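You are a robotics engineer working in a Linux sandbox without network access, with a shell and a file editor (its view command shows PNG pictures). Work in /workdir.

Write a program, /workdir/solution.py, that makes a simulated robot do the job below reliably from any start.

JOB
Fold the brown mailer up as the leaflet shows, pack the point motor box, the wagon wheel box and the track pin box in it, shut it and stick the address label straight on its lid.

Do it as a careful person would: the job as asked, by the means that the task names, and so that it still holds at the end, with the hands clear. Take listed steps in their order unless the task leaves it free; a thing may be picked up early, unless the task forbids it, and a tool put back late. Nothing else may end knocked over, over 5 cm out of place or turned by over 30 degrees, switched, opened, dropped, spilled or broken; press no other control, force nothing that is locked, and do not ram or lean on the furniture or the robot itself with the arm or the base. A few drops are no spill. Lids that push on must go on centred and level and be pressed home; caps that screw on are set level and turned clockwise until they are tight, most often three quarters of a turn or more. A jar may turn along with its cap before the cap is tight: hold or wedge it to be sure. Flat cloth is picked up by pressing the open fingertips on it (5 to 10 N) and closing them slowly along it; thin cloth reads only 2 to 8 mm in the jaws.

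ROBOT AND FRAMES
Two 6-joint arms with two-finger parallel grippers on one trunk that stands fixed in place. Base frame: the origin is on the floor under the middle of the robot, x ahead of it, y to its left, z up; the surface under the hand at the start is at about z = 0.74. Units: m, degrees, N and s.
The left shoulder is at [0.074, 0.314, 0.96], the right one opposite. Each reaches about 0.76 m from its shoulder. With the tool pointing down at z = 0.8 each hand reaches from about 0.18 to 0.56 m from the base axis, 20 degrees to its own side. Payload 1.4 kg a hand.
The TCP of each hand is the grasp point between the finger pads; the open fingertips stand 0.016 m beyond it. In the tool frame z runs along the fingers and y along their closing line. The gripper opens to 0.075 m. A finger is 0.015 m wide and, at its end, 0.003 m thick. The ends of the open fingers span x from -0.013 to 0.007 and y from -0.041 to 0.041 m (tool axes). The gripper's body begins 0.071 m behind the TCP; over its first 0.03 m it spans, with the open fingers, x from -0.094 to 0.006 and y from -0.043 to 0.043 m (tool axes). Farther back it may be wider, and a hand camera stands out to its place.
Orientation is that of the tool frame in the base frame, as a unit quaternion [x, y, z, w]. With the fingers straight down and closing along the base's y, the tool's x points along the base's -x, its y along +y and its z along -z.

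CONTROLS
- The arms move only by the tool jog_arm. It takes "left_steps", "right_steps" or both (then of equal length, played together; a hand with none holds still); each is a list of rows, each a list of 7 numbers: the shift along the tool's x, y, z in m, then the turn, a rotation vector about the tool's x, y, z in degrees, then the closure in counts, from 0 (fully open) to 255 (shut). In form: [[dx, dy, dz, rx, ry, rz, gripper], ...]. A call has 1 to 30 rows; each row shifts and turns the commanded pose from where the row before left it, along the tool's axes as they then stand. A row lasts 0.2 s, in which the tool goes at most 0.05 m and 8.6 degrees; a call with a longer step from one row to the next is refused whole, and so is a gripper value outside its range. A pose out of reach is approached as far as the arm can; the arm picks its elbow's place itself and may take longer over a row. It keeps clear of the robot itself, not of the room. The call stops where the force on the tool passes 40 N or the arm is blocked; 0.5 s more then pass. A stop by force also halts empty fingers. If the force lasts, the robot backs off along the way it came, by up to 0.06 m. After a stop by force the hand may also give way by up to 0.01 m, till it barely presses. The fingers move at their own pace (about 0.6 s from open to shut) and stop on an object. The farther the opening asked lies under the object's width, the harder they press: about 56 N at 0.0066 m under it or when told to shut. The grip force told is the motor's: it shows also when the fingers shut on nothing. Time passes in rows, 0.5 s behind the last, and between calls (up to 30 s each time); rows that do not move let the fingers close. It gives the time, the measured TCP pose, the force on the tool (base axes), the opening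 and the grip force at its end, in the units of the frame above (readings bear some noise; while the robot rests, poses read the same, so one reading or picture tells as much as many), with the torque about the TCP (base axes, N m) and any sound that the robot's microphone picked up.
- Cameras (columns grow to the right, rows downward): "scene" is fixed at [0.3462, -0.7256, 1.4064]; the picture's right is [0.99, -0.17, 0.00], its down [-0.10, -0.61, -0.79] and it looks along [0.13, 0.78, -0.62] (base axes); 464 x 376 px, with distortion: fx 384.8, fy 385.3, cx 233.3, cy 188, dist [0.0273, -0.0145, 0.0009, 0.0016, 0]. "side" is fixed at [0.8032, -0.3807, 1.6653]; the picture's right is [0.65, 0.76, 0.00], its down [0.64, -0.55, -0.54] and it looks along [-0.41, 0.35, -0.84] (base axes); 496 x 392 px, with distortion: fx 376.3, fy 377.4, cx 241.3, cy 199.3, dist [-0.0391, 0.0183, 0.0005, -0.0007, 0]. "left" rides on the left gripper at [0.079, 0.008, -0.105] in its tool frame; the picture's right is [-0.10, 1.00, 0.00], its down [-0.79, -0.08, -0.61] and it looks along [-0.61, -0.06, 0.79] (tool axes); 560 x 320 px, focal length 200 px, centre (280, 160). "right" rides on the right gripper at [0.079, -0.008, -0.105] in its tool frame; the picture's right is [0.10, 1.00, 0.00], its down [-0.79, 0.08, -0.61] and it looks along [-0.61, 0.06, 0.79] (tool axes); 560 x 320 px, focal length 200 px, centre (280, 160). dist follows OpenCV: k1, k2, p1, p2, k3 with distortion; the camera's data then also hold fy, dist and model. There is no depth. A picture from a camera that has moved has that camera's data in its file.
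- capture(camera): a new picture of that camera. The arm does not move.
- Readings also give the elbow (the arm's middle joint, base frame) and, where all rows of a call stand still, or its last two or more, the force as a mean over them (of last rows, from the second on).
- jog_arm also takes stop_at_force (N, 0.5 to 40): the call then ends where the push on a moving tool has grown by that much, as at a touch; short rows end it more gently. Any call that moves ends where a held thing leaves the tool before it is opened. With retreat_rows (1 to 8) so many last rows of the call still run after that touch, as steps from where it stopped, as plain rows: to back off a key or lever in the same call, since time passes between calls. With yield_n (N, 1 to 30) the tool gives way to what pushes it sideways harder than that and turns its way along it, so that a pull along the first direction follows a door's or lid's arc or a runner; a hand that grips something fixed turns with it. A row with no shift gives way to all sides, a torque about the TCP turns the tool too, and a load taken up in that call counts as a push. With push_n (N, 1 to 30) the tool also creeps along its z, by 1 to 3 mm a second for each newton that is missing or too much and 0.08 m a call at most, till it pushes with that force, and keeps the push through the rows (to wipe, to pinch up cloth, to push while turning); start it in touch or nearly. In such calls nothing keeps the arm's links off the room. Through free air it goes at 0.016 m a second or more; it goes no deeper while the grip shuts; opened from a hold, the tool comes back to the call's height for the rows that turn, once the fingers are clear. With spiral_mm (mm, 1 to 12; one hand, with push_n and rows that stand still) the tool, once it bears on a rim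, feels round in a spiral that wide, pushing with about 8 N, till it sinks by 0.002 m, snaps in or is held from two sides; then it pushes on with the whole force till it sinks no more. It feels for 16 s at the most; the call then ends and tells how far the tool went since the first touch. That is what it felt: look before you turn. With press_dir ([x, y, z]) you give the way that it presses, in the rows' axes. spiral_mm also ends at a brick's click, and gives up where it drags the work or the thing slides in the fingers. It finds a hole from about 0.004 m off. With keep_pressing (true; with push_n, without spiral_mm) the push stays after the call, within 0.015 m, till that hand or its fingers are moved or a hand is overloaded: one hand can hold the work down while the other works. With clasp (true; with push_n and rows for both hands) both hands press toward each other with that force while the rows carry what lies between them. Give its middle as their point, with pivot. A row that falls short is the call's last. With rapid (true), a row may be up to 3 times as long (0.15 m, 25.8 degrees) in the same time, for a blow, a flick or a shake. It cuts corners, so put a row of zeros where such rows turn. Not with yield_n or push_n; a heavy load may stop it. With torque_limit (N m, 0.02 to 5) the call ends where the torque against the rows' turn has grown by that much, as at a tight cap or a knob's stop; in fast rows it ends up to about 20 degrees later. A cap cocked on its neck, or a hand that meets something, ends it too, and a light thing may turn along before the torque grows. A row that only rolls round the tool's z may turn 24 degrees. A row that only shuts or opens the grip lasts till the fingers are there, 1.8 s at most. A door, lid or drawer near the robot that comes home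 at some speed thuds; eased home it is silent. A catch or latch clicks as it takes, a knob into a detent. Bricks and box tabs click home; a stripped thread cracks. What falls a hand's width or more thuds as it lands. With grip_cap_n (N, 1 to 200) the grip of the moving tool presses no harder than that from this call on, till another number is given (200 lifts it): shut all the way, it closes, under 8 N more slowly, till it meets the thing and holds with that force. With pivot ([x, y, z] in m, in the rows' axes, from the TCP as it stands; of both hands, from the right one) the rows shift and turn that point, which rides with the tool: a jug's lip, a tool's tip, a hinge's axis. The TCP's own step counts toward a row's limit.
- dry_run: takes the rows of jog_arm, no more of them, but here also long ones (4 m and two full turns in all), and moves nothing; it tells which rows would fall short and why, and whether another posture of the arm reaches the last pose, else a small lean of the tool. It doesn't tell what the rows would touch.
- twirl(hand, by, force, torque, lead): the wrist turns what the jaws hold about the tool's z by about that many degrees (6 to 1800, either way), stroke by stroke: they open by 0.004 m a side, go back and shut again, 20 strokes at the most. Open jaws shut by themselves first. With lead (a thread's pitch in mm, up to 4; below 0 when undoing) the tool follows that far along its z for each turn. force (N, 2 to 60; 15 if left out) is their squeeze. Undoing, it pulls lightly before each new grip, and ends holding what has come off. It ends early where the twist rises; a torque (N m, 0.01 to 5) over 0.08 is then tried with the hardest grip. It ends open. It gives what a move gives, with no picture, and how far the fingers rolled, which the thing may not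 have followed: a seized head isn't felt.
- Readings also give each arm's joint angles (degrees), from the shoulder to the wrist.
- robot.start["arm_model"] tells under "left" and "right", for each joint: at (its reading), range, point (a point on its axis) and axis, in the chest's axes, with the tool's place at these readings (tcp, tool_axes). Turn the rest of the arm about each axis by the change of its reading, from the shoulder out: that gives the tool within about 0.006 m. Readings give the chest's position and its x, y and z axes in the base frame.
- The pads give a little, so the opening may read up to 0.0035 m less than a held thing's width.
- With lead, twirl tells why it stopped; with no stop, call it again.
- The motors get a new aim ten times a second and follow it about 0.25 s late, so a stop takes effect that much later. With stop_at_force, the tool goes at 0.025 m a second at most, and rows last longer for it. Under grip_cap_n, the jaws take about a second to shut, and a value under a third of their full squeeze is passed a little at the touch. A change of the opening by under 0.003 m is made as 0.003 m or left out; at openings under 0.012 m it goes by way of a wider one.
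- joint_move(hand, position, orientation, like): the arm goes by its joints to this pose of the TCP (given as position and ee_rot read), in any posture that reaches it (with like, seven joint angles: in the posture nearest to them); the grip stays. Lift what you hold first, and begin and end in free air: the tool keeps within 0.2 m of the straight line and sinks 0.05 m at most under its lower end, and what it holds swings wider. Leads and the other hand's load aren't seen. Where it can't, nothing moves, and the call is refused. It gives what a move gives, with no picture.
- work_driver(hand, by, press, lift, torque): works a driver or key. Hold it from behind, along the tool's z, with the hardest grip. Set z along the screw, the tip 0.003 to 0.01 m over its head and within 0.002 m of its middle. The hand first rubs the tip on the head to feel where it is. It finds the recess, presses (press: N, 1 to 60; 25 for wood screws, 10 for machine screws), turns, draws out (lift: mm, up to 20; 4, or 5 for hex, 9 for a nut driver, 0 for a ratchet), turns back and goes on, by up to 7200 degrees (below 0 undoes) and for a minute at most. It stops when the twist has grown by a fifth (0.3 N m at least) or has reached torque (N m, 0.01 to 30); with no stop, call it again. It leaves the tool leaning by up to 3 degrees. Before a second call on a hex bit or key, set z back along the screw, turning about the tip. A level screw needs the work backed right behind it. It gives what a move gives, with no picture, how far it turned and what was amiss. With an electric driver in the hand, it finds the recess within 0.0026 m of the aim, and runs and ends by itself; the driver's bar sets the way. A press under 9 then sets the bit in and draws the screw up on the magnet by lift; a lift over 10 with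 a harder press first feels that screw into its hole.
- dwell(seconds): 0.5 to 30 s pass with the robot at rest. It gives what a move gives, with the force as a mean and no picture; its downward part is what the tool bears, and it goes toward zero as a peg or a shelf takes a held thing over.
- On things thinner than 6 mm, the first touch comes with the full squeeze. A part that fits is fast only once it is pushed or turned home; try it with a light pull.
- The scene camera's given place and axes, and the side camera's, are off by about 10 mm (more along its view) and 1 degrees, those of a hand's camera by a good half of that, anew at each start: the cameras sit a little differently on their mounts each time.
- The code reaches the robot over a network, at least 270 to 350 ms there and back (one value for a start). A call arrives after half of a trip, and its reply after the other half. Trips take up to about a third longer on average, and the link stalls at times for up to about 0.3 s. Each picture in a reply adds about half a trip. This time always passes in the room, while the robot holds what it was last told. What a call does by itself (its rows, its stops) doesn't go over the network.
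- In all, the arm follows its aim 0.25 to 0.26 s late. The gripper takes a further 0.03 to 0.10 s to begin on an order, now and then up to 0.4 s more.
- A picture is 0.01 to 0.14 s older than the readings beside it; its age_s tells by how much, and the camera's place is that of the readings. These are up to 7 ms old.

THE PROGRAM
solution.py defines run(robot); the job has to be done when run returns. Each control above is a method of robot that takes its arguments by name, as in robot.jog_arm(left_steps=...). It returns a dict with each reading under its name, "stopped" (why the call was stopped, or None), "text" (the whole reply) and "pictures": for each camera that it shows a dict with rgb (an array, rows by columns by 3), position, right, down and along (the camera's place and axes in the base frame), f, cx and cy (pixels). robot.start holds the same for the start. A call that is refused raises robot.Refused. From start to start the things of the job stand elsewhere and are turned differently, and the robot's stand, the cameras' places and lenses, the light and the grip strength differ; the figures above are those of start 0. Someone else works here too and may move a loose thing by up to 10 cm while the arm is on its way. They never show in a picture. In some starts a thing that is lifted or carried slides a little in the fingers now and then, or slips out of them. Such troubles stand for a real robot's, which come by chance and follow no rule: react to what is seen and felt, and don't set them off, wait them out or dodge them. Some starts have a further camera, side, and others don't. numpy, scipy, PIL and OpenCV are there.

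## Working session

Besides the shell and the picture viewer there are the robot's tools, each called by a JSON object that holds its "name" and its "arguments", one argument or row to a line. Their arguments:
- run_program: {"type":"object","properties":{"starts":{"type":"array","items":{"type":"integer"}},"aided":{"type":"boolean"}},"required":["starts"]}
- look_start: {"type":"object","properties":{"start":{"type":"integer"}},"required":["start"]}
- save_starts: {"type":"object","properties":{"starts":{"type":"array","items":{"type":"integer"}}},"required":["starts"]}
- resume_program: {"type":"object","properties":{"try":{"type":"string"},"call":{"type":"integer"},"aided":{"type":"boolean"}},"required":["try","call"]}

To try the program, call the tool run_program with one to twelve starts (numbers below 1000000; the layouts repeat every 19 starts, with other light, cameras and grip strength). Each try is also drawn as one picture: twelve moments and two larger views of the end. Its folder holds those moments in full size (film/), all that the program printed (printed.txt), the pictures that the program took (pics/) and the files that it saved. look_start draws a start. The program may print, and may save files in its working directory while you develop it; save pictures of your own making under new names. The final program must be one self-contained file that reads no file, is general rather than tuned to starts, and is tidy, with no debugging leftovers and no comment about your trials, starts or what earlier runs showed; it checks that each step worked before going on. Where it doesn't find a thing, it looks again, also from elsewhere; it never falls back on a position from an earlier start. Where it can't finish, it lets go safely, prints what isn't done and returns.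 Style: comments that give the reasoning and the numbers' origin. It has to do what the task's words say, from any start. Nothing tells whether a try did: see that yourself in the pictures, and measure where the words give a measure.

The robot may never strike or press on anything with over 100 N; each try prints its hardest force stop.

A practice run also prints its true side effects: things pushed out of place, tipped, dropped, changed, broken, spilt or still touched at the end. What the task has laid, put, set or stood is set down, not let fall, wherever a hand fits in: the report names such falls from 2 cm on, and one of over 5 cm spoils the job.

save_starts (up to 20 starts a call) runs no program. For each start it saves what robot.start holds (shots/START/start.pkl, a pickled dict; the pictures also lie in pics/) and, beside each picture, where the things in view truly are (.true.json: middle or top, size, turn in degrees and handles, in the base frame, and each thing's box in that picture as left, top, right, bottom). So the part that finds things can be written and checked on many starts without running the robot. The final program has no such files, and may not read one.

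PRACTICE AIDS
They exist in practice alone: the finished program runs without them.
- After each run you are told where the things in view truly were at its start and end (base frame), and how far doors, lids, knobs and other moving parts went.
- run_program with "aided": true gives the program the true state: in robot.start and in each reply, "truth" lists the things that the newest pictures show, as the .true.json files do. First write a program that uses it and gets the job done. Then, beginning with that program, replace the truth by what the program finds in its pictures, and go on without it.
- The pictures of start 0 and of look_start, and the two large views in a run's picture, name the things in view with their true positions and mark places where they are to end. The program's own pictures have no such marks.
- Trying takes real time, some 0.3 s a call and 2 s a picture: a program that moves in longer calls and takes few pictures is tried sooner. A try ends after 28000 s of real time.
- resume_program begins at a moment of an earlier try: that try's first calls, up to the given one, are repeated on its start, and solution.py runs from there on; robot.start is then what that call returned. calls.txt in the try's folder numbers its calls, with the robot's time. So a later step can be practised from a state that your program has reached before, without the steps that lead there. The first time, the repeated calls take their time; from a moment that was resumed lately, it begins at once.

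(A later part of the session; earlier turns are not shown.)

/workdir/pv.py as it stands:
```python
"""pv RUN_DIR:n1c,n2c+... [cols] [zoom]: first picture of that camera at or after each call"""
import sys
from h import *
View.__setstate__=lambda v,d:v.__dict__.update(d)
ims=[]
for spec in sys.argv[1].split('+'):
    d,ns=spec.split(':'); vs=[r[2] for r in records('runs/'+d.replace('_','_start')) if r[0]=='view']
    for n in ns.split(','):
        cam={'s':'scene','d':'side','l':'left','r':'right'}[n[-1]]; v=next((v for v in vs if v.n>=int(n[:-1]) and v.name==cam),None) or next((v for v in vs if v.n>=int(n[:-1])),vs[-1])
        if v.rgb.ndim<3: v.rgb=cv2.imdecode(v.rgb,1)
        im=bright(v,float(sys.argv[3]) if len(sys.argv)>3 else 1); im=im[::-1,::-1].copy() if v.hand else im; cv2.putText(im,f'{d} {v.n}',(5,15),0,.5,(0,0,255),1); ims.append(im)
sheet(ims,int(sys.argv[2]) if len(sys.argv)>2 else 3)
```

```bash
cd /workdir; cat runs/099_start84/log.txt | tail -30; cat /tmp/body.txt; wc -l src/*.py
```

```text
    60 [-27.7  -0.4   2.4] [-1.4  0.2  0.4] 32.4 0.0 [0.9 2.5 0. ] -86.0 0
    62 [-27.7   0.2   2.9] [-0.3 -0.5  0.1] 25.5 0.1 [0.9 2.5 0. ] -86.0 0
    64 [-28.5  -0.9   2.4] [ 0.1 -0.3 -0.2] 20.4 0.1 [0.9 2.5 0. ] -86.0 0
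    66 [-29.4  -0.5   0.6] [-0.9  0.1  0. ] 15.6 0.0 [0.9 2.5 1. ] -86.0 0
    68 [-29.5  -0.6   1. ] [ 0.4 -0.1 -0.5] 12.6 0.1 [0.9 2.5 2. ] -86.0 0
    70 [-25.3  -0.7   4.9] [-1.4 -0.1  1.6] 7.5 0.1 [3.9 2.3 6. ] -85.0 7
    72 [-23.5  -1.5   7.2] [-1.   0.2  2.3] 4.5 0.1 [6.  3.2 7. ] -85.0 3
    74 [-22.1  -1.8   9. ] [0.1 0.1 1.7] 0.3 58.8 [7.  3.1 9. ] -85.0 0
    76 [-30.1  -1.3  14.5] [ 0.1  0.8 -0.5] 0.3 58.9 [-1.   3.6 12. ] -85.0 9
    78 [-36.7  -0.5  25.3] [ 1.2  0.6 -0.6] 0.3 58.5 [-9.   4.2 17. ] -85.0 23
    80 [-43.1  -1.1  36.8] [ 0.2  0.2 -1.1] 0.3 59.2 [-18.1   2.8  23. ] -85.0 34
    82 [-70.3  -1.1  94.1] [-0.3  0.5 -0.5] 0.3 58.8 [-51.2   3.   72. ] -85.0 49
rig,label,arm=job.rig,job.label,job.arms['right']; grip=(45,0,-1)
job.spot(label,'right',fixed=True)
key=lambda x,z:label_key(label.frame,x,z,grip)
feeler=lambda z:label_key(label.frame@pose((0,45,0)),8,z,grip)
job.approach("right", lambda: feeler(25), 0, thing=label)
rig.touch("right", feeler(1.5), force=4)
rig.go("right", feeler(20), key(-60, 25), (key(-58, 0), 32), slack=12)
rig.settle("right"); job.spot(label,'right')
job.travel('left',label.frame@astride((-20,95,5),(0,-1,-.35),(0,0,1)),75) if 0 else 0
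rig.go("right", key(-50, 0), key(GRIP_X, 3), speed=40); rig.settle('right')
def show():
    rig.look('right'); t=H.B.T['address label']; log('   ',H.B.n,carry(inverse(label.frame)@arm.now(),TIP),arm.force,arm.opening,arm.squeeze,carry(inverse(label.frame),np.array(t['centre'])*1000),t['yaw'],t['tilt'])
show()
for w in(26,20,16,12,8,4,0):
    rig.grasp('right',w,may_stop=True); show()
for k in((GRIP_X-4,14),(-39,25),(-46,36),(-72,95)):
    rig.go('right',key(*k),speed=40,slack=20,may_stop=True); show()
   210 src/a_geom.py
   404 src/b_arm.py
    58 src/c_mailer.py
   193 src/d2_things.py
   344 src/d_see.py
   112 src/e_room.py
   373 src/f_job.py
   361 src/g_tray.py
   235 src/h_sides.py
   139 src/i_pack.py
   248 src/j_close.py
   140 src/k_label.py
    21 src/l_run.py
  2838 total
```

```bash
cd /workdir; cat src/k_label.py src/l_run.py
```

```text
# ---------------------------------------------------------------- the label

GRIP_X = -28.0      # where the fingertips take the label, from its middle: half-way along its free end
PLACE = level(0, -20, 0, TOP)       # where the leaflet has it: upright, a little right of the lid's middle


def label_key(frame, x, z, grip):
    """The right hand with its fingertips at (x, z) of a label's frame, diving steeply and skewed in the jaws' plane."""
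    dive, skew, camera = grip
    return frame @ pose((x, 0, z), turn((0, dive, 0)) @ turn((0, 0, skew))) @ astride((0, 0, 0), (1, 0, 0), (0, camera, 0))


def on_feeder(job):
    """Whether the label is still seen on its feeder; one that hangs from the fingers is left out of the pictures."""
    label, arm = job.label, job.arms["right"]
    views = [job.rig.look(camera) for camera in ("right", *job.rig.fixed)]
    if arm.load:
        for view in views:
            cover(view, carry(arm.now() @ arm.load[1], arm.load[0].pieces[0]))
    seen = label.find(views, label.frame) or not arm.load and label.find(views)
    # The bare feeder looks nearly as likely, so the label's own place must be white as well.
    face, place = marks(block((-2, 14, 30), (-20, 0, 20), [0]), UP, 1), np.r_[label.frame[:2, 3], yaw_of(label.frame), label.top]
    B_LOG("    feeder", 0, seen, label.quality * 100, label.agreement(views, label.images(views), place[None], face))
    return seen and label.agreement(views, label.images(views), place[None], face)[0][0] > 0


def peel_label(job):
    """Pinch the label's free end and draw it up and off; returns the grip."""
    rig, label, arm = job.rig, job.label, job.arms["right"]
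    job.spot(label, "right", fixed=True)

    def beside(grip):
        """On the side away from the camera, the fingers neither hide nor shade the label."""
        return label.frame @ pose((0, -45 * grip[2], 0))

    def room(grip):
        return min(job.rating("right", [(label_key(frame, x, z, grip), job.mailer) for x, z in way], opening,
                              ("fingers label", *FINGERS_ON_CARD), 6, 8)
                   for frame, way, opening in ((beside(grip), ((8, 5),), 0), (label.frame, ((-60, 5), (GRIP_X, 3), (-70, 95)), 20),
                                               (job.frame @ PLACE, ((-15, 60), (GRIP_X, 6), (-70, 20)), 6)))

    grips = [(dive, skew, camera) for skew in (0, 12, -12, 24, -24) for dive in (45, 52, 38) for camera in (-1, 1)]
    grip = max(grips, key=lambda grip: room(grip) - abs(grip[1]) / 8)
    B_LOG("    grip", round(room(grip)) - 9 * (grip != (45, 0, -1)), grip)

    def key(x, z):
        return label_key(label.frame, x, z, grip)

    def feeler(z):
        return label_key(beside(grip), 8, z, grip)

    # One camera judges height poorly, so the fingertips first feel the feeder's top beside the label.
    job.approach("right", lambda: feeler(25), 0, thing=label)
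    rig.touch("right", feeler(1.5), force=4)
    rig.go("right", feeler(20), key(-60, 25), (key(-58, 0), 32), slack=12)
    rig.settle("right")
    job.spot(label, "right")
    if np.linalg.norm(gap(arm.now(), key(-58, 0))) > 15:
        raise Trouble("the feeder has been moved")
    # The lower finger passes under the free end and lifts it. The jaws then meet in line with the
    # feeder's edge, for the label bends there but does not give downward.
    rig.go("right", key(-50, 0), key(GRIP_X, 3), speed=40)
    rig.settle("right")
    rig.go("right", key(GRIP_X + 6, 10), speed=20)
    if rig.grasp("right", 0, may_stop=True):
        rig.grasp("right", 0)
    rig.go("right", key(GRIP_X - 4, 14), key(-46, 36), key(-72, 95), speed=40, slack=20)
    # It hangs from the fingers with its glue bare, and must touch nothing on its way.
    arm.load = Solid([block((GRIP_X - 10, 25), (-34, 34), (-75, 5))]), inverse(label_key(np.eye(4), GRIP_X, 0, grip))
    if on_feeder(job):
        raise Trouble("the fingers have missed it")
    return grip


def lay_label(job, grip):
    """The hanging far end touches first; the rest is laid down after it, and held while the fingers slide off the glue."""
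    rig = job.rig

    def key(x, z):
        return label_key(job.frame @ PLACE, GRIP_X + x, z, grip)

    # The label hangs some 65 degrees steep from fingers that dive at 45; each degree more brings its end 1 mm nearer.
    lead = grip[0] - 34
    job.approach("right", lambda: key(0, 90), 0)
    job.arms["right"].load = None
    job.busy.add("right")
    rig.go("right", key(lead, 62), speed=40)
    rig.settle("right")
    rig.go("right", *(key(lead * share, z) for share, z in ((1, 42), (0.65, 30), (0.25, 16), (0, 6))), speed=40)
    job.hold("left", [(x, PLACE[1, 3]) for x in (22, 30)], 8, [key(0, 6), key(-21, 5)], z=TOP)
    rig.grasp("right", 6, may_stop=True)
    rig.go("right", key(-9, 5), key(-21, 5), speed=20)
    rig.go("right", key(-43, 20), speed=40)
    job.busy.clear()
    job.lift("left")


def label_on_lid(job):
    """The label's frame if it is seen on the lid, where it is all that is not brown."""
    stuck = Thing("label", [lambda view: -brown(view)], slab_marks(80, 60, 0, (1, 3, 6)), job.label.solid.pieces, TOP, None, [0])
    views = [job.rig.look(camera) for camera in ("right", *job.rig.fixed)]
    return stuck.frame if stuck.find(views, job.frame @ PLACE) else None


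def smooth_label(job):
    """Press it on from the end that sticks to the end that is free; the fingers do not slide, which would ruck it."""
    def key(x, z, pitch):
        return job.frame @ PLACE @ fork((x, 0, z), 0, pitch, 0, CORNER)

    pitch = job.feasible("right", [(p, [(key(x, 12, p), job.mailer) for x in (30, -30)]) for p in (10, 20, 30, 40)], 36)
    job.approach("right", lambda: key(30, 30, pitch), 36)
    job.rig.go("right", key(30, 6, pitch))
    job.rig.touch("right", key(30, 0, pitch), CORNER, 8)
    for before, x in ((30, 15), (15, 0), (0, -15), (-15, -30)):
        pressed = job.arms["right"].pressing(key(x, 0, pitch), -8 * UP)
        job.rig.go("right", key(before, 16, pitch), key(x, 16, pitch), key(x, 1, pitch), pressed, pressed, speed=50)
    job.lift("right")


def stick_label(job):
    peeled = []

    def act():
        if not peeled or on_feeder(job):
            peeled.append(peel_label(job))
            lay_label(job, peeled[-1])
        smooth_label(job)

    def check():
        job.park("left")
        job.approach("right", lambda: job.frame @ PLACE @ tool((-10, 0, 60), (20, 0)), OPEN)
        place = label_on_lid(job)
        B_LOG("    label", 0, place is not None and gap(job.frame @ PLACE, place))
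        return place is not None

    job.insist("sticking the label on", act, check)
    job.park()
    B_MARK(job, "stuck")


# ---------------------------------------------------------------- the job

STEPS = (("finding the blank", survey), ("folding its ends up", fold_ends), ("rolling its sides in", fold_sides),
         ("packing the boxes", pack), ("shutting the lid", close), ("sticking the label on", stick_label))


def run(robot):
    job = Job(robot)
    for done, (_, step) in enumerate(STEPS):
        try:
            step(job)
        except Exception as why:    # whatever it is, the hands must still let go
            print(f"Given up ({why}). Not done: {', '.join(name for name, _ in STEPS[done:])}.")
            try:
                job.let_go()
            except (Trouble, robot.Refused) as trouble:
                print(f"The hands could not be taken away: {trouble}")
            return
    print("The mailer is folded, packed, shut and labelled.")
```

```bash
cd /workdir; cat src/b_arm.py; python3 pv.py 099_84:60r,68r,74r,78r,82r 3 1
```

```text
# ---------------------------------------------------------------- the arms

JOINTS = [0, 1, 3, 4, 5, 6]         # the third of the seven readings is no joint
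TIP = np.array([3.0, 0.0, 16.0])    # middle of the shut fingertips' end, in the tool frame
OPEN = 75.0
STRAIGHT, STRETCH = 14.0, 516.0     # the elbow's reading when upper arm and forearm are in line, and their length then

# A finger as its own camera sees it (x, thickness, z): tip, kink and shoulder on the straight
# edge that faces the camera, then two points of the sloping edge behind.
FINGER = np.array([[7.7, 1.6, 10.6], [7.7, 6.3, -15.5], [7.6, 23.9, -57.5], [-1.7, -1.1, 13.6], [-36.8, 0.4, -26.1]])

# What the readings leave out, six numbers each: joint offsets, sag per N m of weight, shift and
# turn of the arm's foot, shift and turn of the camera's mount. The spreads follow the task's text.
ERROR_SPREAD = np.array([1.5, 1.5, 1.5, 1.5, 1.5, 1.5, 0.01, 0.1, 0.2, 1.0, 1.0, 1.0,
                         10, 10, 6, 1, 1, 1, 5, 5, 5, 0.5, 0.5, 0.5])


# Degrees that each joint lags its command per N m of load, as the force readings give it.
GIVE = np.array([0.2, 0.14, 0.15, 2.4, 2.7, 3.5])


def hand_parts(opening):
    """The hand as convex pieces in the tool frame: fingers, body, motor, camera stalk, camera."""
    parts = []
    for s in (1, -1):
        end = [(8, 0, 16), (-2, 0, 16), (8, 2, 16), (-2, 2, 16)]
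        kink = [(8, 0, -13), (-27, 0, -13), (8, 6.5, -13), (-27, 4, -13)]
        root = [(8, 0, -56), (-66, 0, -56), (8, 24, -56), (-66, 20, -56)]
        foot = [(8, 0, -72), (-92, 0, -72), (8, 25, -72), (-92, 25, -72)]
        for a, b in ((end, kink), (kink, root), (root, foot)):
            parts.append((np.array(a + b, float) + (0, opening / 2, 0)) * (1, s, 1))
    ring = [(-44 + 30 * cosd(a), 30 * sind(a), z) for a in range(0, 360, 45) for z in (-101, -200)]
    return parts + [block((-94, 8), (-45, 45), (-101, -66)), np.array(ring),
                    block((-20, 85), (-6, 6), (-122, -108)), block((70, 102), (-20, 20), (-130, -98))]


@cache
def hand_solids(opening):
    """Fingers and the rest of the hand; openings come in whole mm."""
    parts = hand_parts(opening)
    return Solid(parts[:6]), Solid(parts[6:], 12)


class Arm:
    """One arm: its kinematics as read, and the errors that turn a reading into the true pose."""

    def __init__(self, name, start):
        self.name, self.side = name, SIDE[name]
        model, chest = start["arm_model"][name], np.array(start["chest position"]) * 1000
        self.axes = unit(np.array(model["axis"])[JOINTS])
        self.points = np.array(model["point"])[JOINTS] * 1000 + chest
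        self.at = np.array(model["at"], float)[JOINTS]
        self.limits = np.array(model["range"], float)[JOINTS]
        tool_axes = Rotation.from_matrix(np.array(model["tool_axes"]).T).as_matrix()
        self.tool = pose(np.array(model["tcp"]) * 1000 + chest, tool_axes)
        self.lens = inverse(self.tool) @ View(start["pictures"][name]).told
        self.twists = np.zeros((6, 4, 4))
        self.twists[:, :3, :3] = cross(np.eye(3), self.axes[:, None])
        self.twists[:, :3, 3] = cross(self.points, self.axes)
        self.errors = np.zeros(24)
        self.trim = np.eye(4)       # what the last look or touch added; it holds near that posture only
        self.load = None            # a carried thing's solid and its pose in the tool frame
        self.take(start)
        self.command, self.aim_q = self.read, self.q
        self.bias = np.eye(4)       # by so much the robot's command differs from the one noted here
        self.grip = self.opening

    def take(self, reply):
        """Note the readings of a reply."""
        n = self.name
        self.q = np.array(reply[n + "_joint angles"], float)[JOINTS]
        self.read = pose(np.array(reply[n + "_position"]) * 1000, self.chain(self.q)[0][:3, :3])
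        self.force = np.array(reply.get(n + "_mean force", reply[n + "_ft_force"]), float)
        self.opening = reply[n + "_gripper_width"] * 1000
        self.squeeze = reply[n + "_grasp_force"]

    def recount(self, command, q):
        """Count the next rows from this pose, whatever the robot has been told so far."""
        self.bias = self.bias @ self.command @ inverse(command)
        self.command, self.aim_q = command, q

    def unbias(self):
        """Before a long move through free air, where the reading is near the command: a bias holds only where it was found."""
        sent = self.bias @ self.command
        off = np.linalg.norm(gap(sent, self.read).reshape(2, 3), axis=1)
        B_LOG("      bias", 10 - (off[0] > 9 or off[1] > 3), self.name, gap(sent, self.read).round(), self.force.round())
        self.command, self.aim_q, self.bias = sent if (off < (9, 3)).all() else self.read, self.q, np.eye(4)

    def chain(self, q):
        """Tool pose, joint axes and points on them at the joint angles q."""
        angles = (q - self.at)[:, None, None]
        T = np.eye(4) + sind(angles) * self.twists + (1 - cosd(angles)) * self.twists @ self.twists
        for k in range(1, 6):
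            T[k] = T[k - 1] @ T[k]
        R = T[:, :3, :3]
        return T[5] @ self.tool, (R @ self.axes[..., None])[..., 0], (R @ self.points[..., None])[..., 0] + T[:, :3, 3]

    def weight(self, q):
        """Torque of the links' weight on each joint, with rough masses for an arm of this size."""
        T, axes, at = self.chain(q)
        middles = np.array([at[0], (at[1] + at[2]) / 2, (at[2] + at[3]) / 2, at[4], at[5], carry(T, (-35, 0, -110))])
        newtons = np.triu(np.tile([0, 14.0, 10.0, 4.5, 4.0, 7.0], (6, 1)))
        levers = (newtons @ middles - newtons.sum(1)[:, None] * at) / 1000
        return (cross(levers, -UP) * axes).sum(1)

    def true(self, q, errors=None, weight=None):
        e = self.errors if errors is None else errors
        weight = self.weight(q) if weight is None else weight
        foot = pose(self.points[0]) @ shift(e[12:18]) @ pose(-self.points[0])
        return self.trim @ foot @ self.chain(q + e[:6] + e[6:12] * weight)[0]

    def mount(self, errors=None):
        e = self.errors if errors is None else errors
        return pose(TIP, turn(e[21:24])) @ pose(e[18:21] - TIP) @ self.lens    # turned about the tips, which it sees

    def now(self):
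        """True tool pose; the position reading is finer than the joint readings, so it is kept."""
        T = self.true(self.q)
        T[:3, 3] += self.read[:3, 3] - self.chain(self.q)[0][:3, 3]
        return T

    def solve(self, target, q):
        """Joint readings that bring the tool truly to the target, and what is then still amiss (mm)."""
        q, scale = np.array(q, float), np.r_[1, 1, 1, 3, 3, 3]   # a degree counts like 3 mm
        low, high = self.ranges(target)
        for _ in range(40):
            miss = gap(self.true(q), target) * scale
            if miss @ miss < 0.003:
                break
            T, axes, at = self.chain(q)
            J = np.r_[cross(axes, T[:3, 3] - at).T * np.pi / 180, 3 * axes.T]
            free = np.ones(6, bool)
            for _ in range(2):      # a joint at its end drops out, the others make up for it
                step = np.linalg.solve((J * free).T @ (J * free) + 0.003 * np.eye(6), (J * free).T @ miss)
                free &= ((q + step > low - 1e-6) | (q > low + 0.01)) & ((q + step < high + 1e-6) | (q < high - 0.01))
            before, q = q, np.clip(q + step * min(1, 25 / max(abs(step).max(), 1e-9)), low, high)
            if abs(q - before).max() < 0.003:
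                break
        return q, np.linalg.norm(miss)

    def overreach(self, target):
        """By so many mm the arm is stretched farther toward this pose than its readings say."""
        return self.errors[12:14] @ unit(target[:2, 3] - self.points[0, :2])

    def ranges(self, target):
        """Lowest and highest joint readings. The elbow keeps 3 mm of reach in hand; the wrist needs a command beyond its reading."""
        elbow = STRAIGHT + 2 * np.degrees(np.arccos(1 - max(3 + self.overreach(target), 1.3) / STRETCH))
        return np.maximum(self.limits[:, 0] + 1.5, [-180, -90, elbow, -90, 0, -180]), self.limits[:, 1] - (1.5, 1.5, 1.5, 5, 1.5, 1.5)

    def reach(self, target):
        """Like solve, from a seed that faces the target."""
        way = target[:2, 3] - self.points[0, :2]
        first = -self.side * np.degrees(np.arctan2(way[1], way[0]))
        return min((self.solve(target, [first, 40, 70, 55, 90, roll]) for roll in (-60, 60)), key=lambda r: r[1])

    def pressing(self, target, force, on=TIP):
        """The command under which the tool stands at the target and presses there with this force (N)."""
        q = self.solve(target, self.aim_q)[0]
        T, axes, at = self.chain(q)
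        torque = cross(axes, (carry(T, on) - at) / 1000) @ force
        return target @ inverse(T) @ self.chain(q + GIVE * torque)[0]

    def links(self, q):
        """The links from the shoulder to the wrist as a string of balls: their middles and radii."""
        T, _, at = self.chain(q)
        ends = [*at[1:5], carry(T, (-44, 0, -167))]
        return (np.vstack([np.linspace(a, b, n) for a, b, n in zip(ends, ends[1:], (8, 9, 3, 3))]),
                np.repeat([45, 48, 38, 36], (8, 9, 3, 3)))

    def shape(self, q=None, opening=None):
        """The whole arm as convex pieces in the base frame."""
        q = self.q if q is None else q
        T, _, at = self.chain(q)
        true = self.true(q)
        parts = [carry(true, p) for p in hand_parts(self.opening if opening is None else opening)]
        ball = np.r_[np.eye(3), -np.eye(3), block((-.58, .58), (-.58, .58), (-.58, .58))]
        wrist = carry(T, (-44, 0, -167))
        for a, b, radius in ((at[0], at[1], 55), (at[1], at[2], 50), (at[2], at[3], 62), (at[3], at[4], 48), (at[4], wrist, 48)):
            parts.append(np.r_[a + radius * ball, b + radius * ball] + true[:3, 3] - T[:3, 3])
        return parts


def tool(point, lean=(0, 0), facing=0.0, on=TIP):
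    """Tool pose with its point `on` at `point`.

    The fingers hang down with the camera behind them, are turned by `facing` about the vertical,
    and then leant so that they point toward the level vector `lean` by as many degrees as it is long.
    """
    R = turn((lean[1], -lean[0], 0)) @ turn((0, 0, facing)) @ np.diag([-1.0, 1.0, -1.0])
    return pose(np.asarray(point, float) - R @ np.asarray(on, float), R)


def fork(point, roll=0.0, pitch=0.0, facing=0.0, on=TIP):
    """Like tool, but pitched forward within the jaws' plane, then rolled to the left, then turned."""
    R = turn((0, 0, facing)) @ turn((roll, 0, 0)) @ turn((0, -pitch, 0)) @ np.diag([-1.0, 1.0, -1.0])
    return pose(np.asarray(point, float) - R @ np.asarray(on, float), R)


def astride(point, along, camera):
    """Tool pose with the fingertips at `point`, the fingers `along` and the camera on that side of them."""
    z = unit(along)
    y = unit(cross(z, np.asarray(camera, float)))
    R = np.array([cross(y, z), y, z]).T
    return pose(np.asarray(point, float) - R @ TIP, R)


def raised(T, height):
    return pose((0, 0, height)) @ T


def withdrawn(T, distance):
    return T @ pose((0, 0, -distance))


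def shortfall(note):
    """By how many mm a move has fallen short, from the robot's note on it."""
    return 1000 * max(map(float, re.findall(r"short by ([\d.]+) m", str(note))), default=1)


class Rig:
    """Moves the hands through true poses and takes pictures."""

    def __init__(self, robot):
        self.robot = robot
        self.arms = {h: Arm(h, robot.start) for h in HANDS}
        self.fixed = {c: np.zeros(6) for c in ("scene", "side") if c in robot.start["pictures"]}
        self.reply, self.greys = robot.start, {}
        self.clicks = 0

    def note(self, reply):
        self.reply = reply
        self.clicks += str(reply.get("heard")).count("click")
        for arm in self.arms.values():
            arm.take(reply)
        return reply

    def look(self, camera):
        view = View(self.robot.capture(camera=camera)["pictures"][camera])
        view.name = camera
        if camera in self.arms:
            arm = self.arms[camera]
            view.hand, view.q, view.opening = camera, arm.q, arm.opening
            view.rest = inverse(arm.chain(arm.q)[0]) @ view.told @ inverse(arm.lens)    # what the joint readings round off
            view.pose = arm.true(arm.q) @ view.rest @ arm.mount()
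        else:
            view.pose = view.told @ shift(self.fixed[camera])
        for arm in self.arms.values():
            for part in arm.shape()[:8 if arm.name == camera else None]:
                cover(view, part)
        cover(view, STAND.pieces[0])
        view.hidden = cv2.dilate(view.hidden, np.ones((7, 7), np.uint8))
        if camera not in self.greys:
            self.greys[camera] = view.table_grey()
        view.balance(self.greys[camera])
        return view

    def play(self, paths, may_stop=False, **options):
        """Run paths of (joint readings, opening), one entry a row; returns why it stopped, if it did and may."""
        count = max(map(len, paths.values()))
        paths = {hand: path + path[-1:] * (count - len(path)) for hand, path in paths.items()}
        holding = any(arm.grip < arm.opening - 1 and arm.opening > 1 for arm in map(self.arms.get, paths))
        rows = {}
        for hand, path in paths.items():
            arm = self.arms[hand]
            poses = [arm.command] + [arm.chain(q)[0] for q, _ in path[:30]]
            steps = [inverse(a) @ b for a, b in zip(poses, poses[1:])]
            rows[hand + "_steps"] = [[*map(float, step[:3, 3] / 1000), *map(float, turn_of(step)),
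                                      int(round(255 * (1 - np.clip(opening / OPEN, 0, 1))))] for step, (_, opening) in zip(steps, path)]
        reply = self.note(self.robot.jog_arm(**rows, **options))
        stopped, done = reply["stopped"] or next((k for k in reply if "out of reach" in k), None), min(count, 30)
        for hand, path in paths.items():
            arm = self.arms[hand]
            arm.aim_q, arm.grip = path[done - 1]
            arm.command = arm.chain(arm.aim_q)[0]
            if reply["stopped"]:
                arm.command, arm.aim_q, arm.bias = arm.read, arm.q, np.eye(4)
            elif stopped and hand in stopped and shortfall(reply[stopped]) > 3:
                arm.recount(arm.read, arm.q)
        if stopped and not reply["stopped"]:
            # The plans stay within the joints' ranges, so falling short is mostly a matter of some mm.
            stopped = None if "at its end" in str(reply[stopped]) or shortfall(reply[stopped]) < 9 else stopped
        if stopped and "left the tool" in stopped and not holding:
            # Card that has brushed both pads counts as held, so this stop is a false alarm.
            done, stopped = int(re.search(r"row (\d+)", stopped)[1]) - 1, None
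            paths = {hand: self.thin(self.arms[hand], path[done:done + 1]) + path[done + 1:] for hand, path in paths.items()}
            done = 0
        if stopped and not may_stop:
            raise Trouble(f"the move was stopped: {stopped}")
        if stopped or done == count:
            return stopped
        return self.play({hand: path[done:] for hand, path in paths.items()}, may_stop, **options)

    def plan(self, hand, keys, speed=120.0, spin=36.0, on=TIP, slack=6.0):
        """Rows that lead the point `on` in straight lines through the keys: poses or (pose, opening)."""
        arm = self.arms[hand]
        q, opening, at = arm.aim_q, arm.grip, arm.true(arm.aim_q) @ pose(on)
        path = []
        for key in keys:
            target, wanted = key if isinstance(key, tuple) else (key, opening)
            target = target @ pose(on)
            d = gap(at, target)
            count = int(np.ceil(max(np.linalg.norm(d[:3]) / min(speed, 200), np.linalg.norm(d[3:]) / spin, 0.01) * 5 - 0.01))
            for i in range(1, count + 1):
                q, miss = arm.solve(between(at, target, i / count) @ pose(-on), q)
                path.append((q, opening + (wanted - opening) * i / count))
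            if miss > slack:
                raise Trouble(f"the {hand} hand cannot reach {np.round(target[:3, 3])}, by {miss:.0f} mm")
            at, opening = target, wanted
        return self.thin(arm, path)

    @staticmethod
    def thin(arm, path):
        """Split rows that exceed the allowed 50 mm or 8.6 degrees, or swing a joint faster than it follows."""
        out, at, q0 = [], arm.command, arm.aim_q
        for q, opening in path:
            for count in range(max(int(np.ceil((abs(q - q0) / (12, 12, 12, 9, 9, 12)).max())), 1), 200):
                steps = [q0 + (q - q0) * i / count for i in range(1, count + 1)]
                poses = [at] + [arm.chain(step)[0] for step in steps]
                gaps = np.array([gap(a, b) for a, b in zip(poses, poses[1:])]).reshape(-1, 2, 3)
                if (np.linalg.norm(gaps, axis=2) < (48, 8.3)).all():
                    break
            out += [(step, opening) for step in steps]
            at, q0 = poses[-1], q
        return out

    def go(self, hand, *keys, speed=120.0, on=TIP, slack=6.0, **options):
        return self.play({hand: self.plan(hand, keys, speed, on=on, slack=slack)}, **options)

    def both(self, keys, speed, slack=6.0):
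        """Move both hands through their keys so that they begin and end together."""
        paths = {hand: self.plan(hand, mine, speed, slack=slack) for hand, mine in keys.items()}
        count = max(map(len, paths.values()))
        return self.play({hand: [path[i * len(path) // count] for i in range(count)] for hand, path in paths.items()})

    def wait(self, seconds):
        self.note(self.robot.dwell(seconds=seconds))

    def bear(self, hand, force):
        """Lower or raise the command until the hand bears down with this force; it takes about 3 N a mm."""
        arm = self.arms[hand]
        for attempt in range(8):
            miss = force - arm.force[2]
            B_LOG("      bear", 10 * (attempt < 3), force, arm.force, arm.now()[2, 3])
            if abs(miss) < (1 + 0.12 * force) * max(1, attempt / 3):
                return
            self.go(hand, raised(arm.true(arm.aim_q), -np.clip(miss / 3, -4, 4)), speed=25, slack=15)
        raise Trouble(f"the {hand} hand feels nothing to bear on")

    def touch(self, hand, target, on=TIP, force=6.0):
        """Set the point `on` down where the target has it touch, and take the height felt for the true one."""
        arm = self.arms[hand]
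        self.go(hand, arm.pressing(target, -force * UP, on), speed=25, on=on, slack=15, may_stop=True)
        self.bear(hand, force)
        error = carry(target, on)[2] - carry(arm.now(), on)[2]
        arm.trim = raised(arm.trim, error)
        q = arm.solve(arm.pressing(arm.now(), -arm.force[2] * UP, on), arm.q)[0]
        arm.recount(arm.chain(q)[0], q)
        return error

    def skim(self, hand, target):
        """Go to a pose close over the table, whose height the fingertips feel first."""
        tips = block((-2, 8), np.outer((-0.5, 0.5), self.arms[hand].grip + np.array([0, 4])).ravel(), [16])
        lowest = min(tips, key=lambda tip: carry(target, tip)[2])
        height = carry(target, lowest)[2] - TABLE
        if height < 7:
            self.go(hand, raised(target, 4 - height), speed=50)
            self.touch(hand, raised(target, -height), lowest, 4)
        self.go(hand, raised(target, max(0.8 - height, 0)), speed=50)
        self.settle(hand)

    def settle(self, hand, within=0.8, tries=3):
        """In free air, take out what the joints' friction has left between command and reading."""
        arm = self.arms[hand]
        wanted, q = arm.chain(arm.aim_q)[0], arm.aim_q
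        for _ in range(tries):
            miss = gap(arm.read @ pose(TIP), wanted @ pose(TIP))
            if np.linalg.norm(miss[:3]) < within and np.linalg.norm(miss[3:]) < 1:
                break
            if np.linalg.norm(arm.force) > 5:      # it is in touch after all, and would only press harder
                break
            arm.recount(arm.read, arm.q)
            self.play({hand: self.thin(arm, [(q, arm.grip)])})

    def grasp(self, hand, opening, **options):
        return self.play({hand: [(self.arms[hand].aim_q, opening)]}, **options)

    def pinch(self, hand, least, most, **options):
        """Shut the jaws and check by their opening that they hold what they should."""
        self.grasp(hand, 0, **options)
        if not least <= self.arms[hand].opening <= most:
            raise Trouble(f"the {hand} hand has shut to {self.arms[hand].opening:.0f} mm, not on what it should hold")


def cover(view, part):
    """Mark the pixels that a convex piece covers; what lies behind the lens is cut off first."""
    depth = view.depth(part) - 5
    ahead, behind = part[depth > 0], part[depth <= 0]
    if len(ahead):
        t = (depth[depth > 0][:, None] / (depth[depth > 0][:, None] - depth[depth <= 0][None]))[..., None]
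        cut = (ahead[:, None] + t * (behind[None] - ahead[:, None])).reshape(-1, 3)
        uv = np.clip(view.pixels(np.r_[ahead, cut]), -2e4, 2e4)
        cv2.fillConvexPoly(view.hidden, cv2.convexHull(np.round(uv).astype(np.int32)), 1)
```

View /workdir/v/a.png

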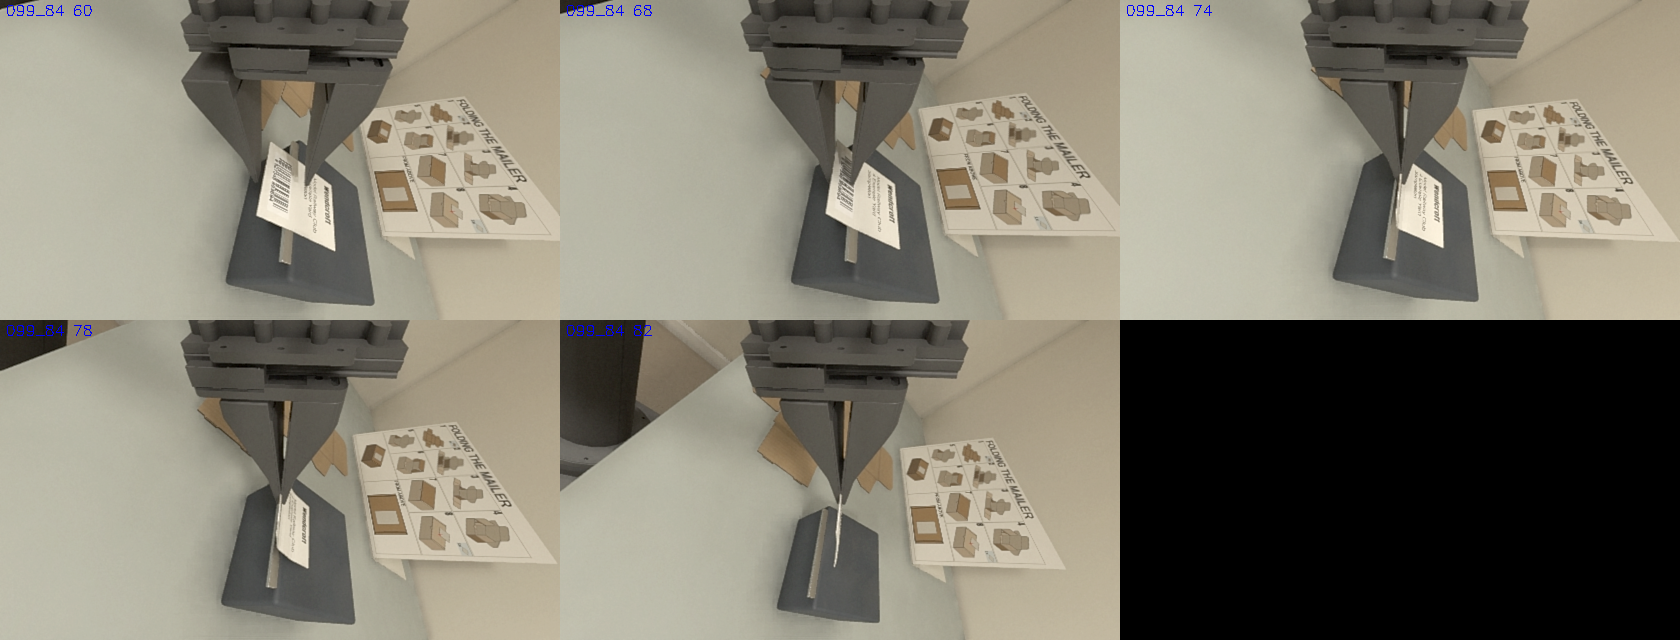

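```bash
cd /workdir; cat tr.py | head -40; cat lg; for s in 77 84 85 94; do echo == $s; ./lg 098_$s shut last 14 | cut -c1-150; done
```

```text
"""tr RUN_START a b [w]: trace of calls (tip in the mailer's frame, or base with w)"""
import sys
from h import *
d='runs/'+sys.argv[1].replace('_','_start'); a,b=int(sys.argv[2]),int(sys.argv[3]); f=open(d+'/trace.pkl','rb'); rs=[]
try:
    while 1: rs.append(pickle.load(f))
except EOFError: pass
I=lambda v:'['+' '.join('%d'%round(x) for x in v)+']'
for r,nx in zip(rs,rs[1:]+rs[-1:]):
    n,who,hs,A,F,heard,st=r
    if a<=n<=b:
        F=np.eye(4) if F is None or len(sys.argv)>4 else F; s=f'{n} {who}'
        for h in HANDS:
            x=A[h]; y=nx[3][h]
            if h in hs: s+=f" {h[0]}{I(carry(inverse(F)@x['now'],TIP))} F{I(x['force'])} w{x['w']:.0f} g{x['g']:.0f} lead{I(gap(x['read']@pose(TIP),y['bias']@y['before']@pose(TIP)))}"
            elif np.linalg.norm(x['force'])>4: s+=f" ({h[0]} F{I(x['force'])})"
        print(s,heard or '',(st or '')[:50])
#!/bin/bash
# lg RUN_START fromtag totag [n]
awk -v a="^CHECK $2 " -v b="^CHECK $3 " '$0~a{p=1} p{print} $0~b{p=0}' runs/${1/_/_start}/log.txt | grep -Ev '^ *[~^]|^  File|^    [a-z_.]+(\(| =|$)|^    (raise|return|yield|for|if|try)|^Traceback|Ltop=90.*ZZZ' | sed -E 's/\. / /g; s/\.\]/]/g; s/  */ /g; s/\[ /[/g; s/ [LR](top|inner)=90\/[0-9]+//g' | cut -c1-${5:-140} | head -${4:-40}
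== 77
CHECK shut 938 2115s cpu100 [452 -13] -4
 grip 6 (45, 0, -1)
 STOP 957 stopped in row 1 (right hand): the force on the tool passed its limit at 40 N (the readings are from after the
 feeder 0 True 59.7 (array([3.2]), array([6.8]))
 !! sticking the label on: the fingers have missed it
 label 0 False
 grip 6 (45, 0, -1)
 feeder 0 False 30.3 (array([-7.2]), array([5.4]))
[1004] approach 2v 0.64/140 moved[-3.3 1.7 -0.5] e[0 -8 0] 
 label 0 [5.2 -3.6 0 0 -0 0.6]
CHECK stuck 1033 2267s cpu106 [450 -14] -4
== 84
CHECK shut 869 2011s cpu87 [482 -17] -3
 grip 6 (45, 0, -1)
 feeder 0 False 55.2 (array([-2.5]), array([1.9]))
[894] approach 1v 0.70/155 e[-0 -3 0]
[904] approach 1v 0.69/80 moved[-3.4 -2.6 0.2] e[-3 -5 0]
[916] approach 1v 0.98/145 moved[-0.1 3.4 -0.1] e[-3 -2 0]
[928] approach 1v 0.93/158 moved[3 -0.8 -0.3] e[0 -3 -0]
 label 0 [4.1 -0.2 0 0 -0 1.1]
CHECK stuck 934 2155s cpu91 [481 -18] -3
== 85
CHECK shut 993 2105s cpu104 [439 6] -10
 grip -3 (45, -12, -1)
 feeder 0 False 46.5 (array([-3.3]), array([2.6]))
[1018] approach 1v 0.77/158 moved[0.6 -3.6 -0.1] e[3 -5 1]
 hold -4 (40, (30, np.float64(-20.0)), 5, 60)
[1030] approach 2v 0.73/244 moved[-2.5 0.1 0.4] e[0 -5 1]
[1043] approach 1v 0.93/139 e[-1 -5 2]
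 bear 0 8 [-2 -2.2 6.5] 831.0
[1059] approach 1v 0.76/168 e[-0 -7 1]
 label 0 [1.7 -1.9 0 0 -0 0.2]
CHECK stuck 1065 2233s cpu109 [437 1] -10
== 94
CHECK shut 783 1777s cpu83 [480 -10] -3
 grip 6 (45, 0, -1)
 feeder 0 False 29.2 (array([-7.8]), array([5.8]))
[806] approach 1v 0.82/203 moved[-0.8 -3.2 -0 ] e[1 -2 0]
[818] approach 2v 0.68/235 e[1 -1 0]
 bear 0 8 [-1.5 3.1 4.9] 829.2
 bear 0 8 [1.3 2.5 8.9] 829.1
[833] approach 1v 0.97/142 e[-1 -3 0]
[847] approach 1v 0.87/161 moved[3 -0.2 -0.2] e[2 -3 -0]
 label 0 False
 feeder 0 False 33.3 (array([-5.8]), array([4.3]))
[856] approach 1v 0.97/140 moved[-3.6 0.6 0.4] e[-1 -3 0]
[869] approach 1v 0.88/166 moved[3.2 -0.4 -0.3] e[2 -3 0]
 label 0 False
```

```bash
cd /workdir; python3 tr.py 098_94 786 803 w | cut -c1-130; echo; python3 tr.py 098_77 946 962 w | cut -c1-130; grep -n "trace" h.py | head; ls runs/098_start94/pics | tail -40 | head -24 | tr '\n' ' '
```

```text
786 travel:132 travel:128 l[322 374 954] F[1 1 0] w0 g45 lead[-2 -4 -4 -1 1 -1]  
787 travel:132 approach:167 r[444 -284 841] F[0 1 1] w0 g45 lead[0 1 -1 0 0 0]  
789 approach:174 peel_label:55 r[443 -284 840] F[-2 0 1] w0 g44 lead[0 1 0 0 0 -1]  
790 settle:384 approach:175 r[444 -282 840] F[-2 -1 0] w0 g45 lead[-2 0 -1 0 0 0]  
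791 settle:384 approach:175 r[443 -283 840] F[1 0 -1] w0 g45 lead[-2 -1 0 0 0 0]  
792 touch:354 peel_label:56 r[440 -283 815] F[-2 0 5] w0 g45 lead[-3 2 -5 1 1 0]  
793 peel_label:57 stick_label:127 r[365 -293 817] F[0 1 1] w32 g0 lead[0 -3 -1 0 0 0]  
794 settle:384 peel_label:58 r[364 -296 815] F[0 0 0] w32 g0 lead[1 -2 -1 0 0 0]  
796 peel_label:64 stick_label:127 r[389 -312 816] F[-2 0 1] w32 g0 lead[2 2 1 0 0 0]  
797 settle:384 peel_label:65 r[393 -307 819] F[0 0 0] w32 g0 lead[0 1 -1 0 0 0]  
798 settle:384 peel_label:65 r[391 -307 818] F[0 0 -1] w32 g0 lead[0 0 -1 0 0 0]  
799 peel_label:66 stick_label:127 r[394 -309 824] F[-1 2 0] w32 g0 lead[2 0 0 0 0 0]  
800 grasp:387 peel_label:67 r[395 -309 826] F[-2 2 1] w0 g51 lead[1 0 -2 0 0 0]  
801 peel_label:69 stick_label:127 r[353 -287 907] F[0 0 -1] w0 g45 lead[-2 -1 2 0 0 0]  

946 settle:384 approach:175 r[438 -269 840] F[0 1 -1] w0 g44 lead[-3 1 0 0 1 0]  
947 touch:354 peel_label:56 r[435 -269 815] F[-3 0 5] w0 g44 lead[-3 3 -3 1 1 0]  
948 peel_label:57 stick_label:127 r[363 -284 817] F[1 1 1] w32 g0 lead[-1 0 1 0 0 0]  
949 settle:384 peel_label:58 r[361 -286 816] F[0 0 -1] w32 g0 lead[-3 1 0 0 1 0]  
950 settle:384 peel_label:58 r[361 -286 815] F[0 0 -2] w32 g0 lead[-3 1 0 0 1 0]  
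952 peel_label:64 stick_label:127 r[385 -298 818] F[-1 0 0] w32 g0 lead[-1 2 0 1 0 0]  
953 settle:384 peel_label:65 r[389 -295 818] F[-2 0 1] w32 g0 lead[-3 2 -1 1 0 0]  
954 settle:384 peel_label:65 r[386 -296 817] F[1 1 0] w32 g0 lead[-1 2 1 1 0 0]  
955 settle:384 peel_label:65 r[387 -296 818] F[0 0 0] w32 g0 lead[-1 2 0 1 1 0]  
956 peel_label:66 stick_label:127 r[392 -297 824] F[0 0 -2] w32 g0 lead[-1 0 1 0 0 0]  
957 grasp:387 peel_label:67 r[392 -297 828] F[-6 3 3] w0 g44 lead[0 0 0 0 0 0]  stopped in row 1 (right hand): the force on the to
958 grasp:387 peel_label:68 r[392 -297 828] F[-1 0 0] w0 g44 lead[0 0 0 0 0 0]  
959 peel_label:69 stick_label:127 r[346 -279 908] F[-1 -1 -1] w0 g44 lead[0 -1 2 0 -1 0]  
2:import glob, pickle, time, os, sys, traceback, types, copyreg, json
75:    except Exception: log(traceback.format_exc()[-700:])
120:        with open('trace.pkl','ab') as f: pickle.dump((B.n,B.who[0],B.who[1],a,JOB.mailer and JOB.frame,reply.get('heard'),reply['stopped']),f)
162:    except Exception as e: out.append(' '.join(traceback.format_exc().split())[-200:] if not isinstance(e,Defeat) else 'DEFEAT '+str(e))
908_right.json 908_right.png 913_right.json 913_right.png 914_scene.json 914_scene.png 915_side.json 915_side.png 916_right.json 916_right.png 917_scene.json 917_scene.png 918_side.json 918_side.png 920_right.json 920_right.png 933_right.json 933_right.png 936_right.json 936_right.png 937_scene.json 937_scene.png 938_side.json 938_side.png 
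```

```bash
cd /workdir; python3 pv.py 098_94:788r,795r,802r+098_77:951r,960r+098_84:882r 3 1; ls runs/098_start84/pics | grep right.png | tail -12 | tr '\n' ' '; sed -n 100,125p h.py
```

```text
853_right.png 874_right.png 879_right.png 884_right.png 905_right.png 910_right.png 920_right.png 926_right.png 930_right.png 952_right.png 964_right.png 967_right.png         if not g.f_code.co_filename.endswith('/h.py') and g.f_code.co_name not in('go','play'): who.append(g.f_code.co_qualname.split('.<')[0].split('.')[-1]+':%d'%g.f_lineno)
        g=g.f_back
    if B: B.who=(' '.join(who),list(paths),rig)
    r=_play(rig,paths,*a,**k)
    for h in paths:
        d=gap(rig.arms[h].command,rig.arms[h].read)
        if B and f.f_code.co_name=='travel' and np.linalg.norm(d[:3])>11: log('   LAG',B.n,h,d.round(),rig.arms[h].force.round(),rig.arms[h].q.round())
    while f.f_code.co_filename.endswith(('b_arm.py','h.py')):
        if f.f_code.co_name in('settle','bear'): return r
        f=f.f_back
    if B and f.f_code.co_qualname.split('.<')[0] in SPY:
        h=next(iter(paths)); arm=rig.arms[h]; n=B.n; rig.look(h); A=B.true_angles(n); ch={c:x for c,x in A.items() if abs(x-LAST.get(c,0))>1.5}; LAST.update(ch)
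        log(f'     {n} L{f.f_lineno} {h[0]}',carry(inverse(JOB.frame)@arm.now(),TIP).round(),arm.force.round(),f'w{arm.opening:.0f} g{arm.squeeze:.0f}',' '.join(f'{short(c)}={x:.0f}' for c,x in ch.items()),slid())
    return r
LAST={}; Rig.play=play
_note=Rig.note
def note(rig,reply):
    r=_note(rig,reply)
    if B and hasattr(B,'who'):
        a={h:dict(now=x.now(),read=x.read,q=x.q,force=x.force,w=x.opening,g=x.squeeze,before=x.command,bias=x.bias,trim=x.trim) for h,x in rig.arms.items()}
        with open('trace.pkl','ab') as f: pickle.dump((B.n,B.who[0],B.who[1],a,JOB.mailer and JOB.frame,reply.get('heard'),reply['stopped']),f)
    return r
Rig.note=note
def slid():
    F=B.true_frame(); d=gap(LAST.setdefault('F',F),F)[[0,1,5]]; t=B.T['brown mailer']['tilt']
    if abs(d).max()>1.5: LAST['F']=F; return f'slid{d.round()}'+(f' tilt{t}' if t>1 else '')
```

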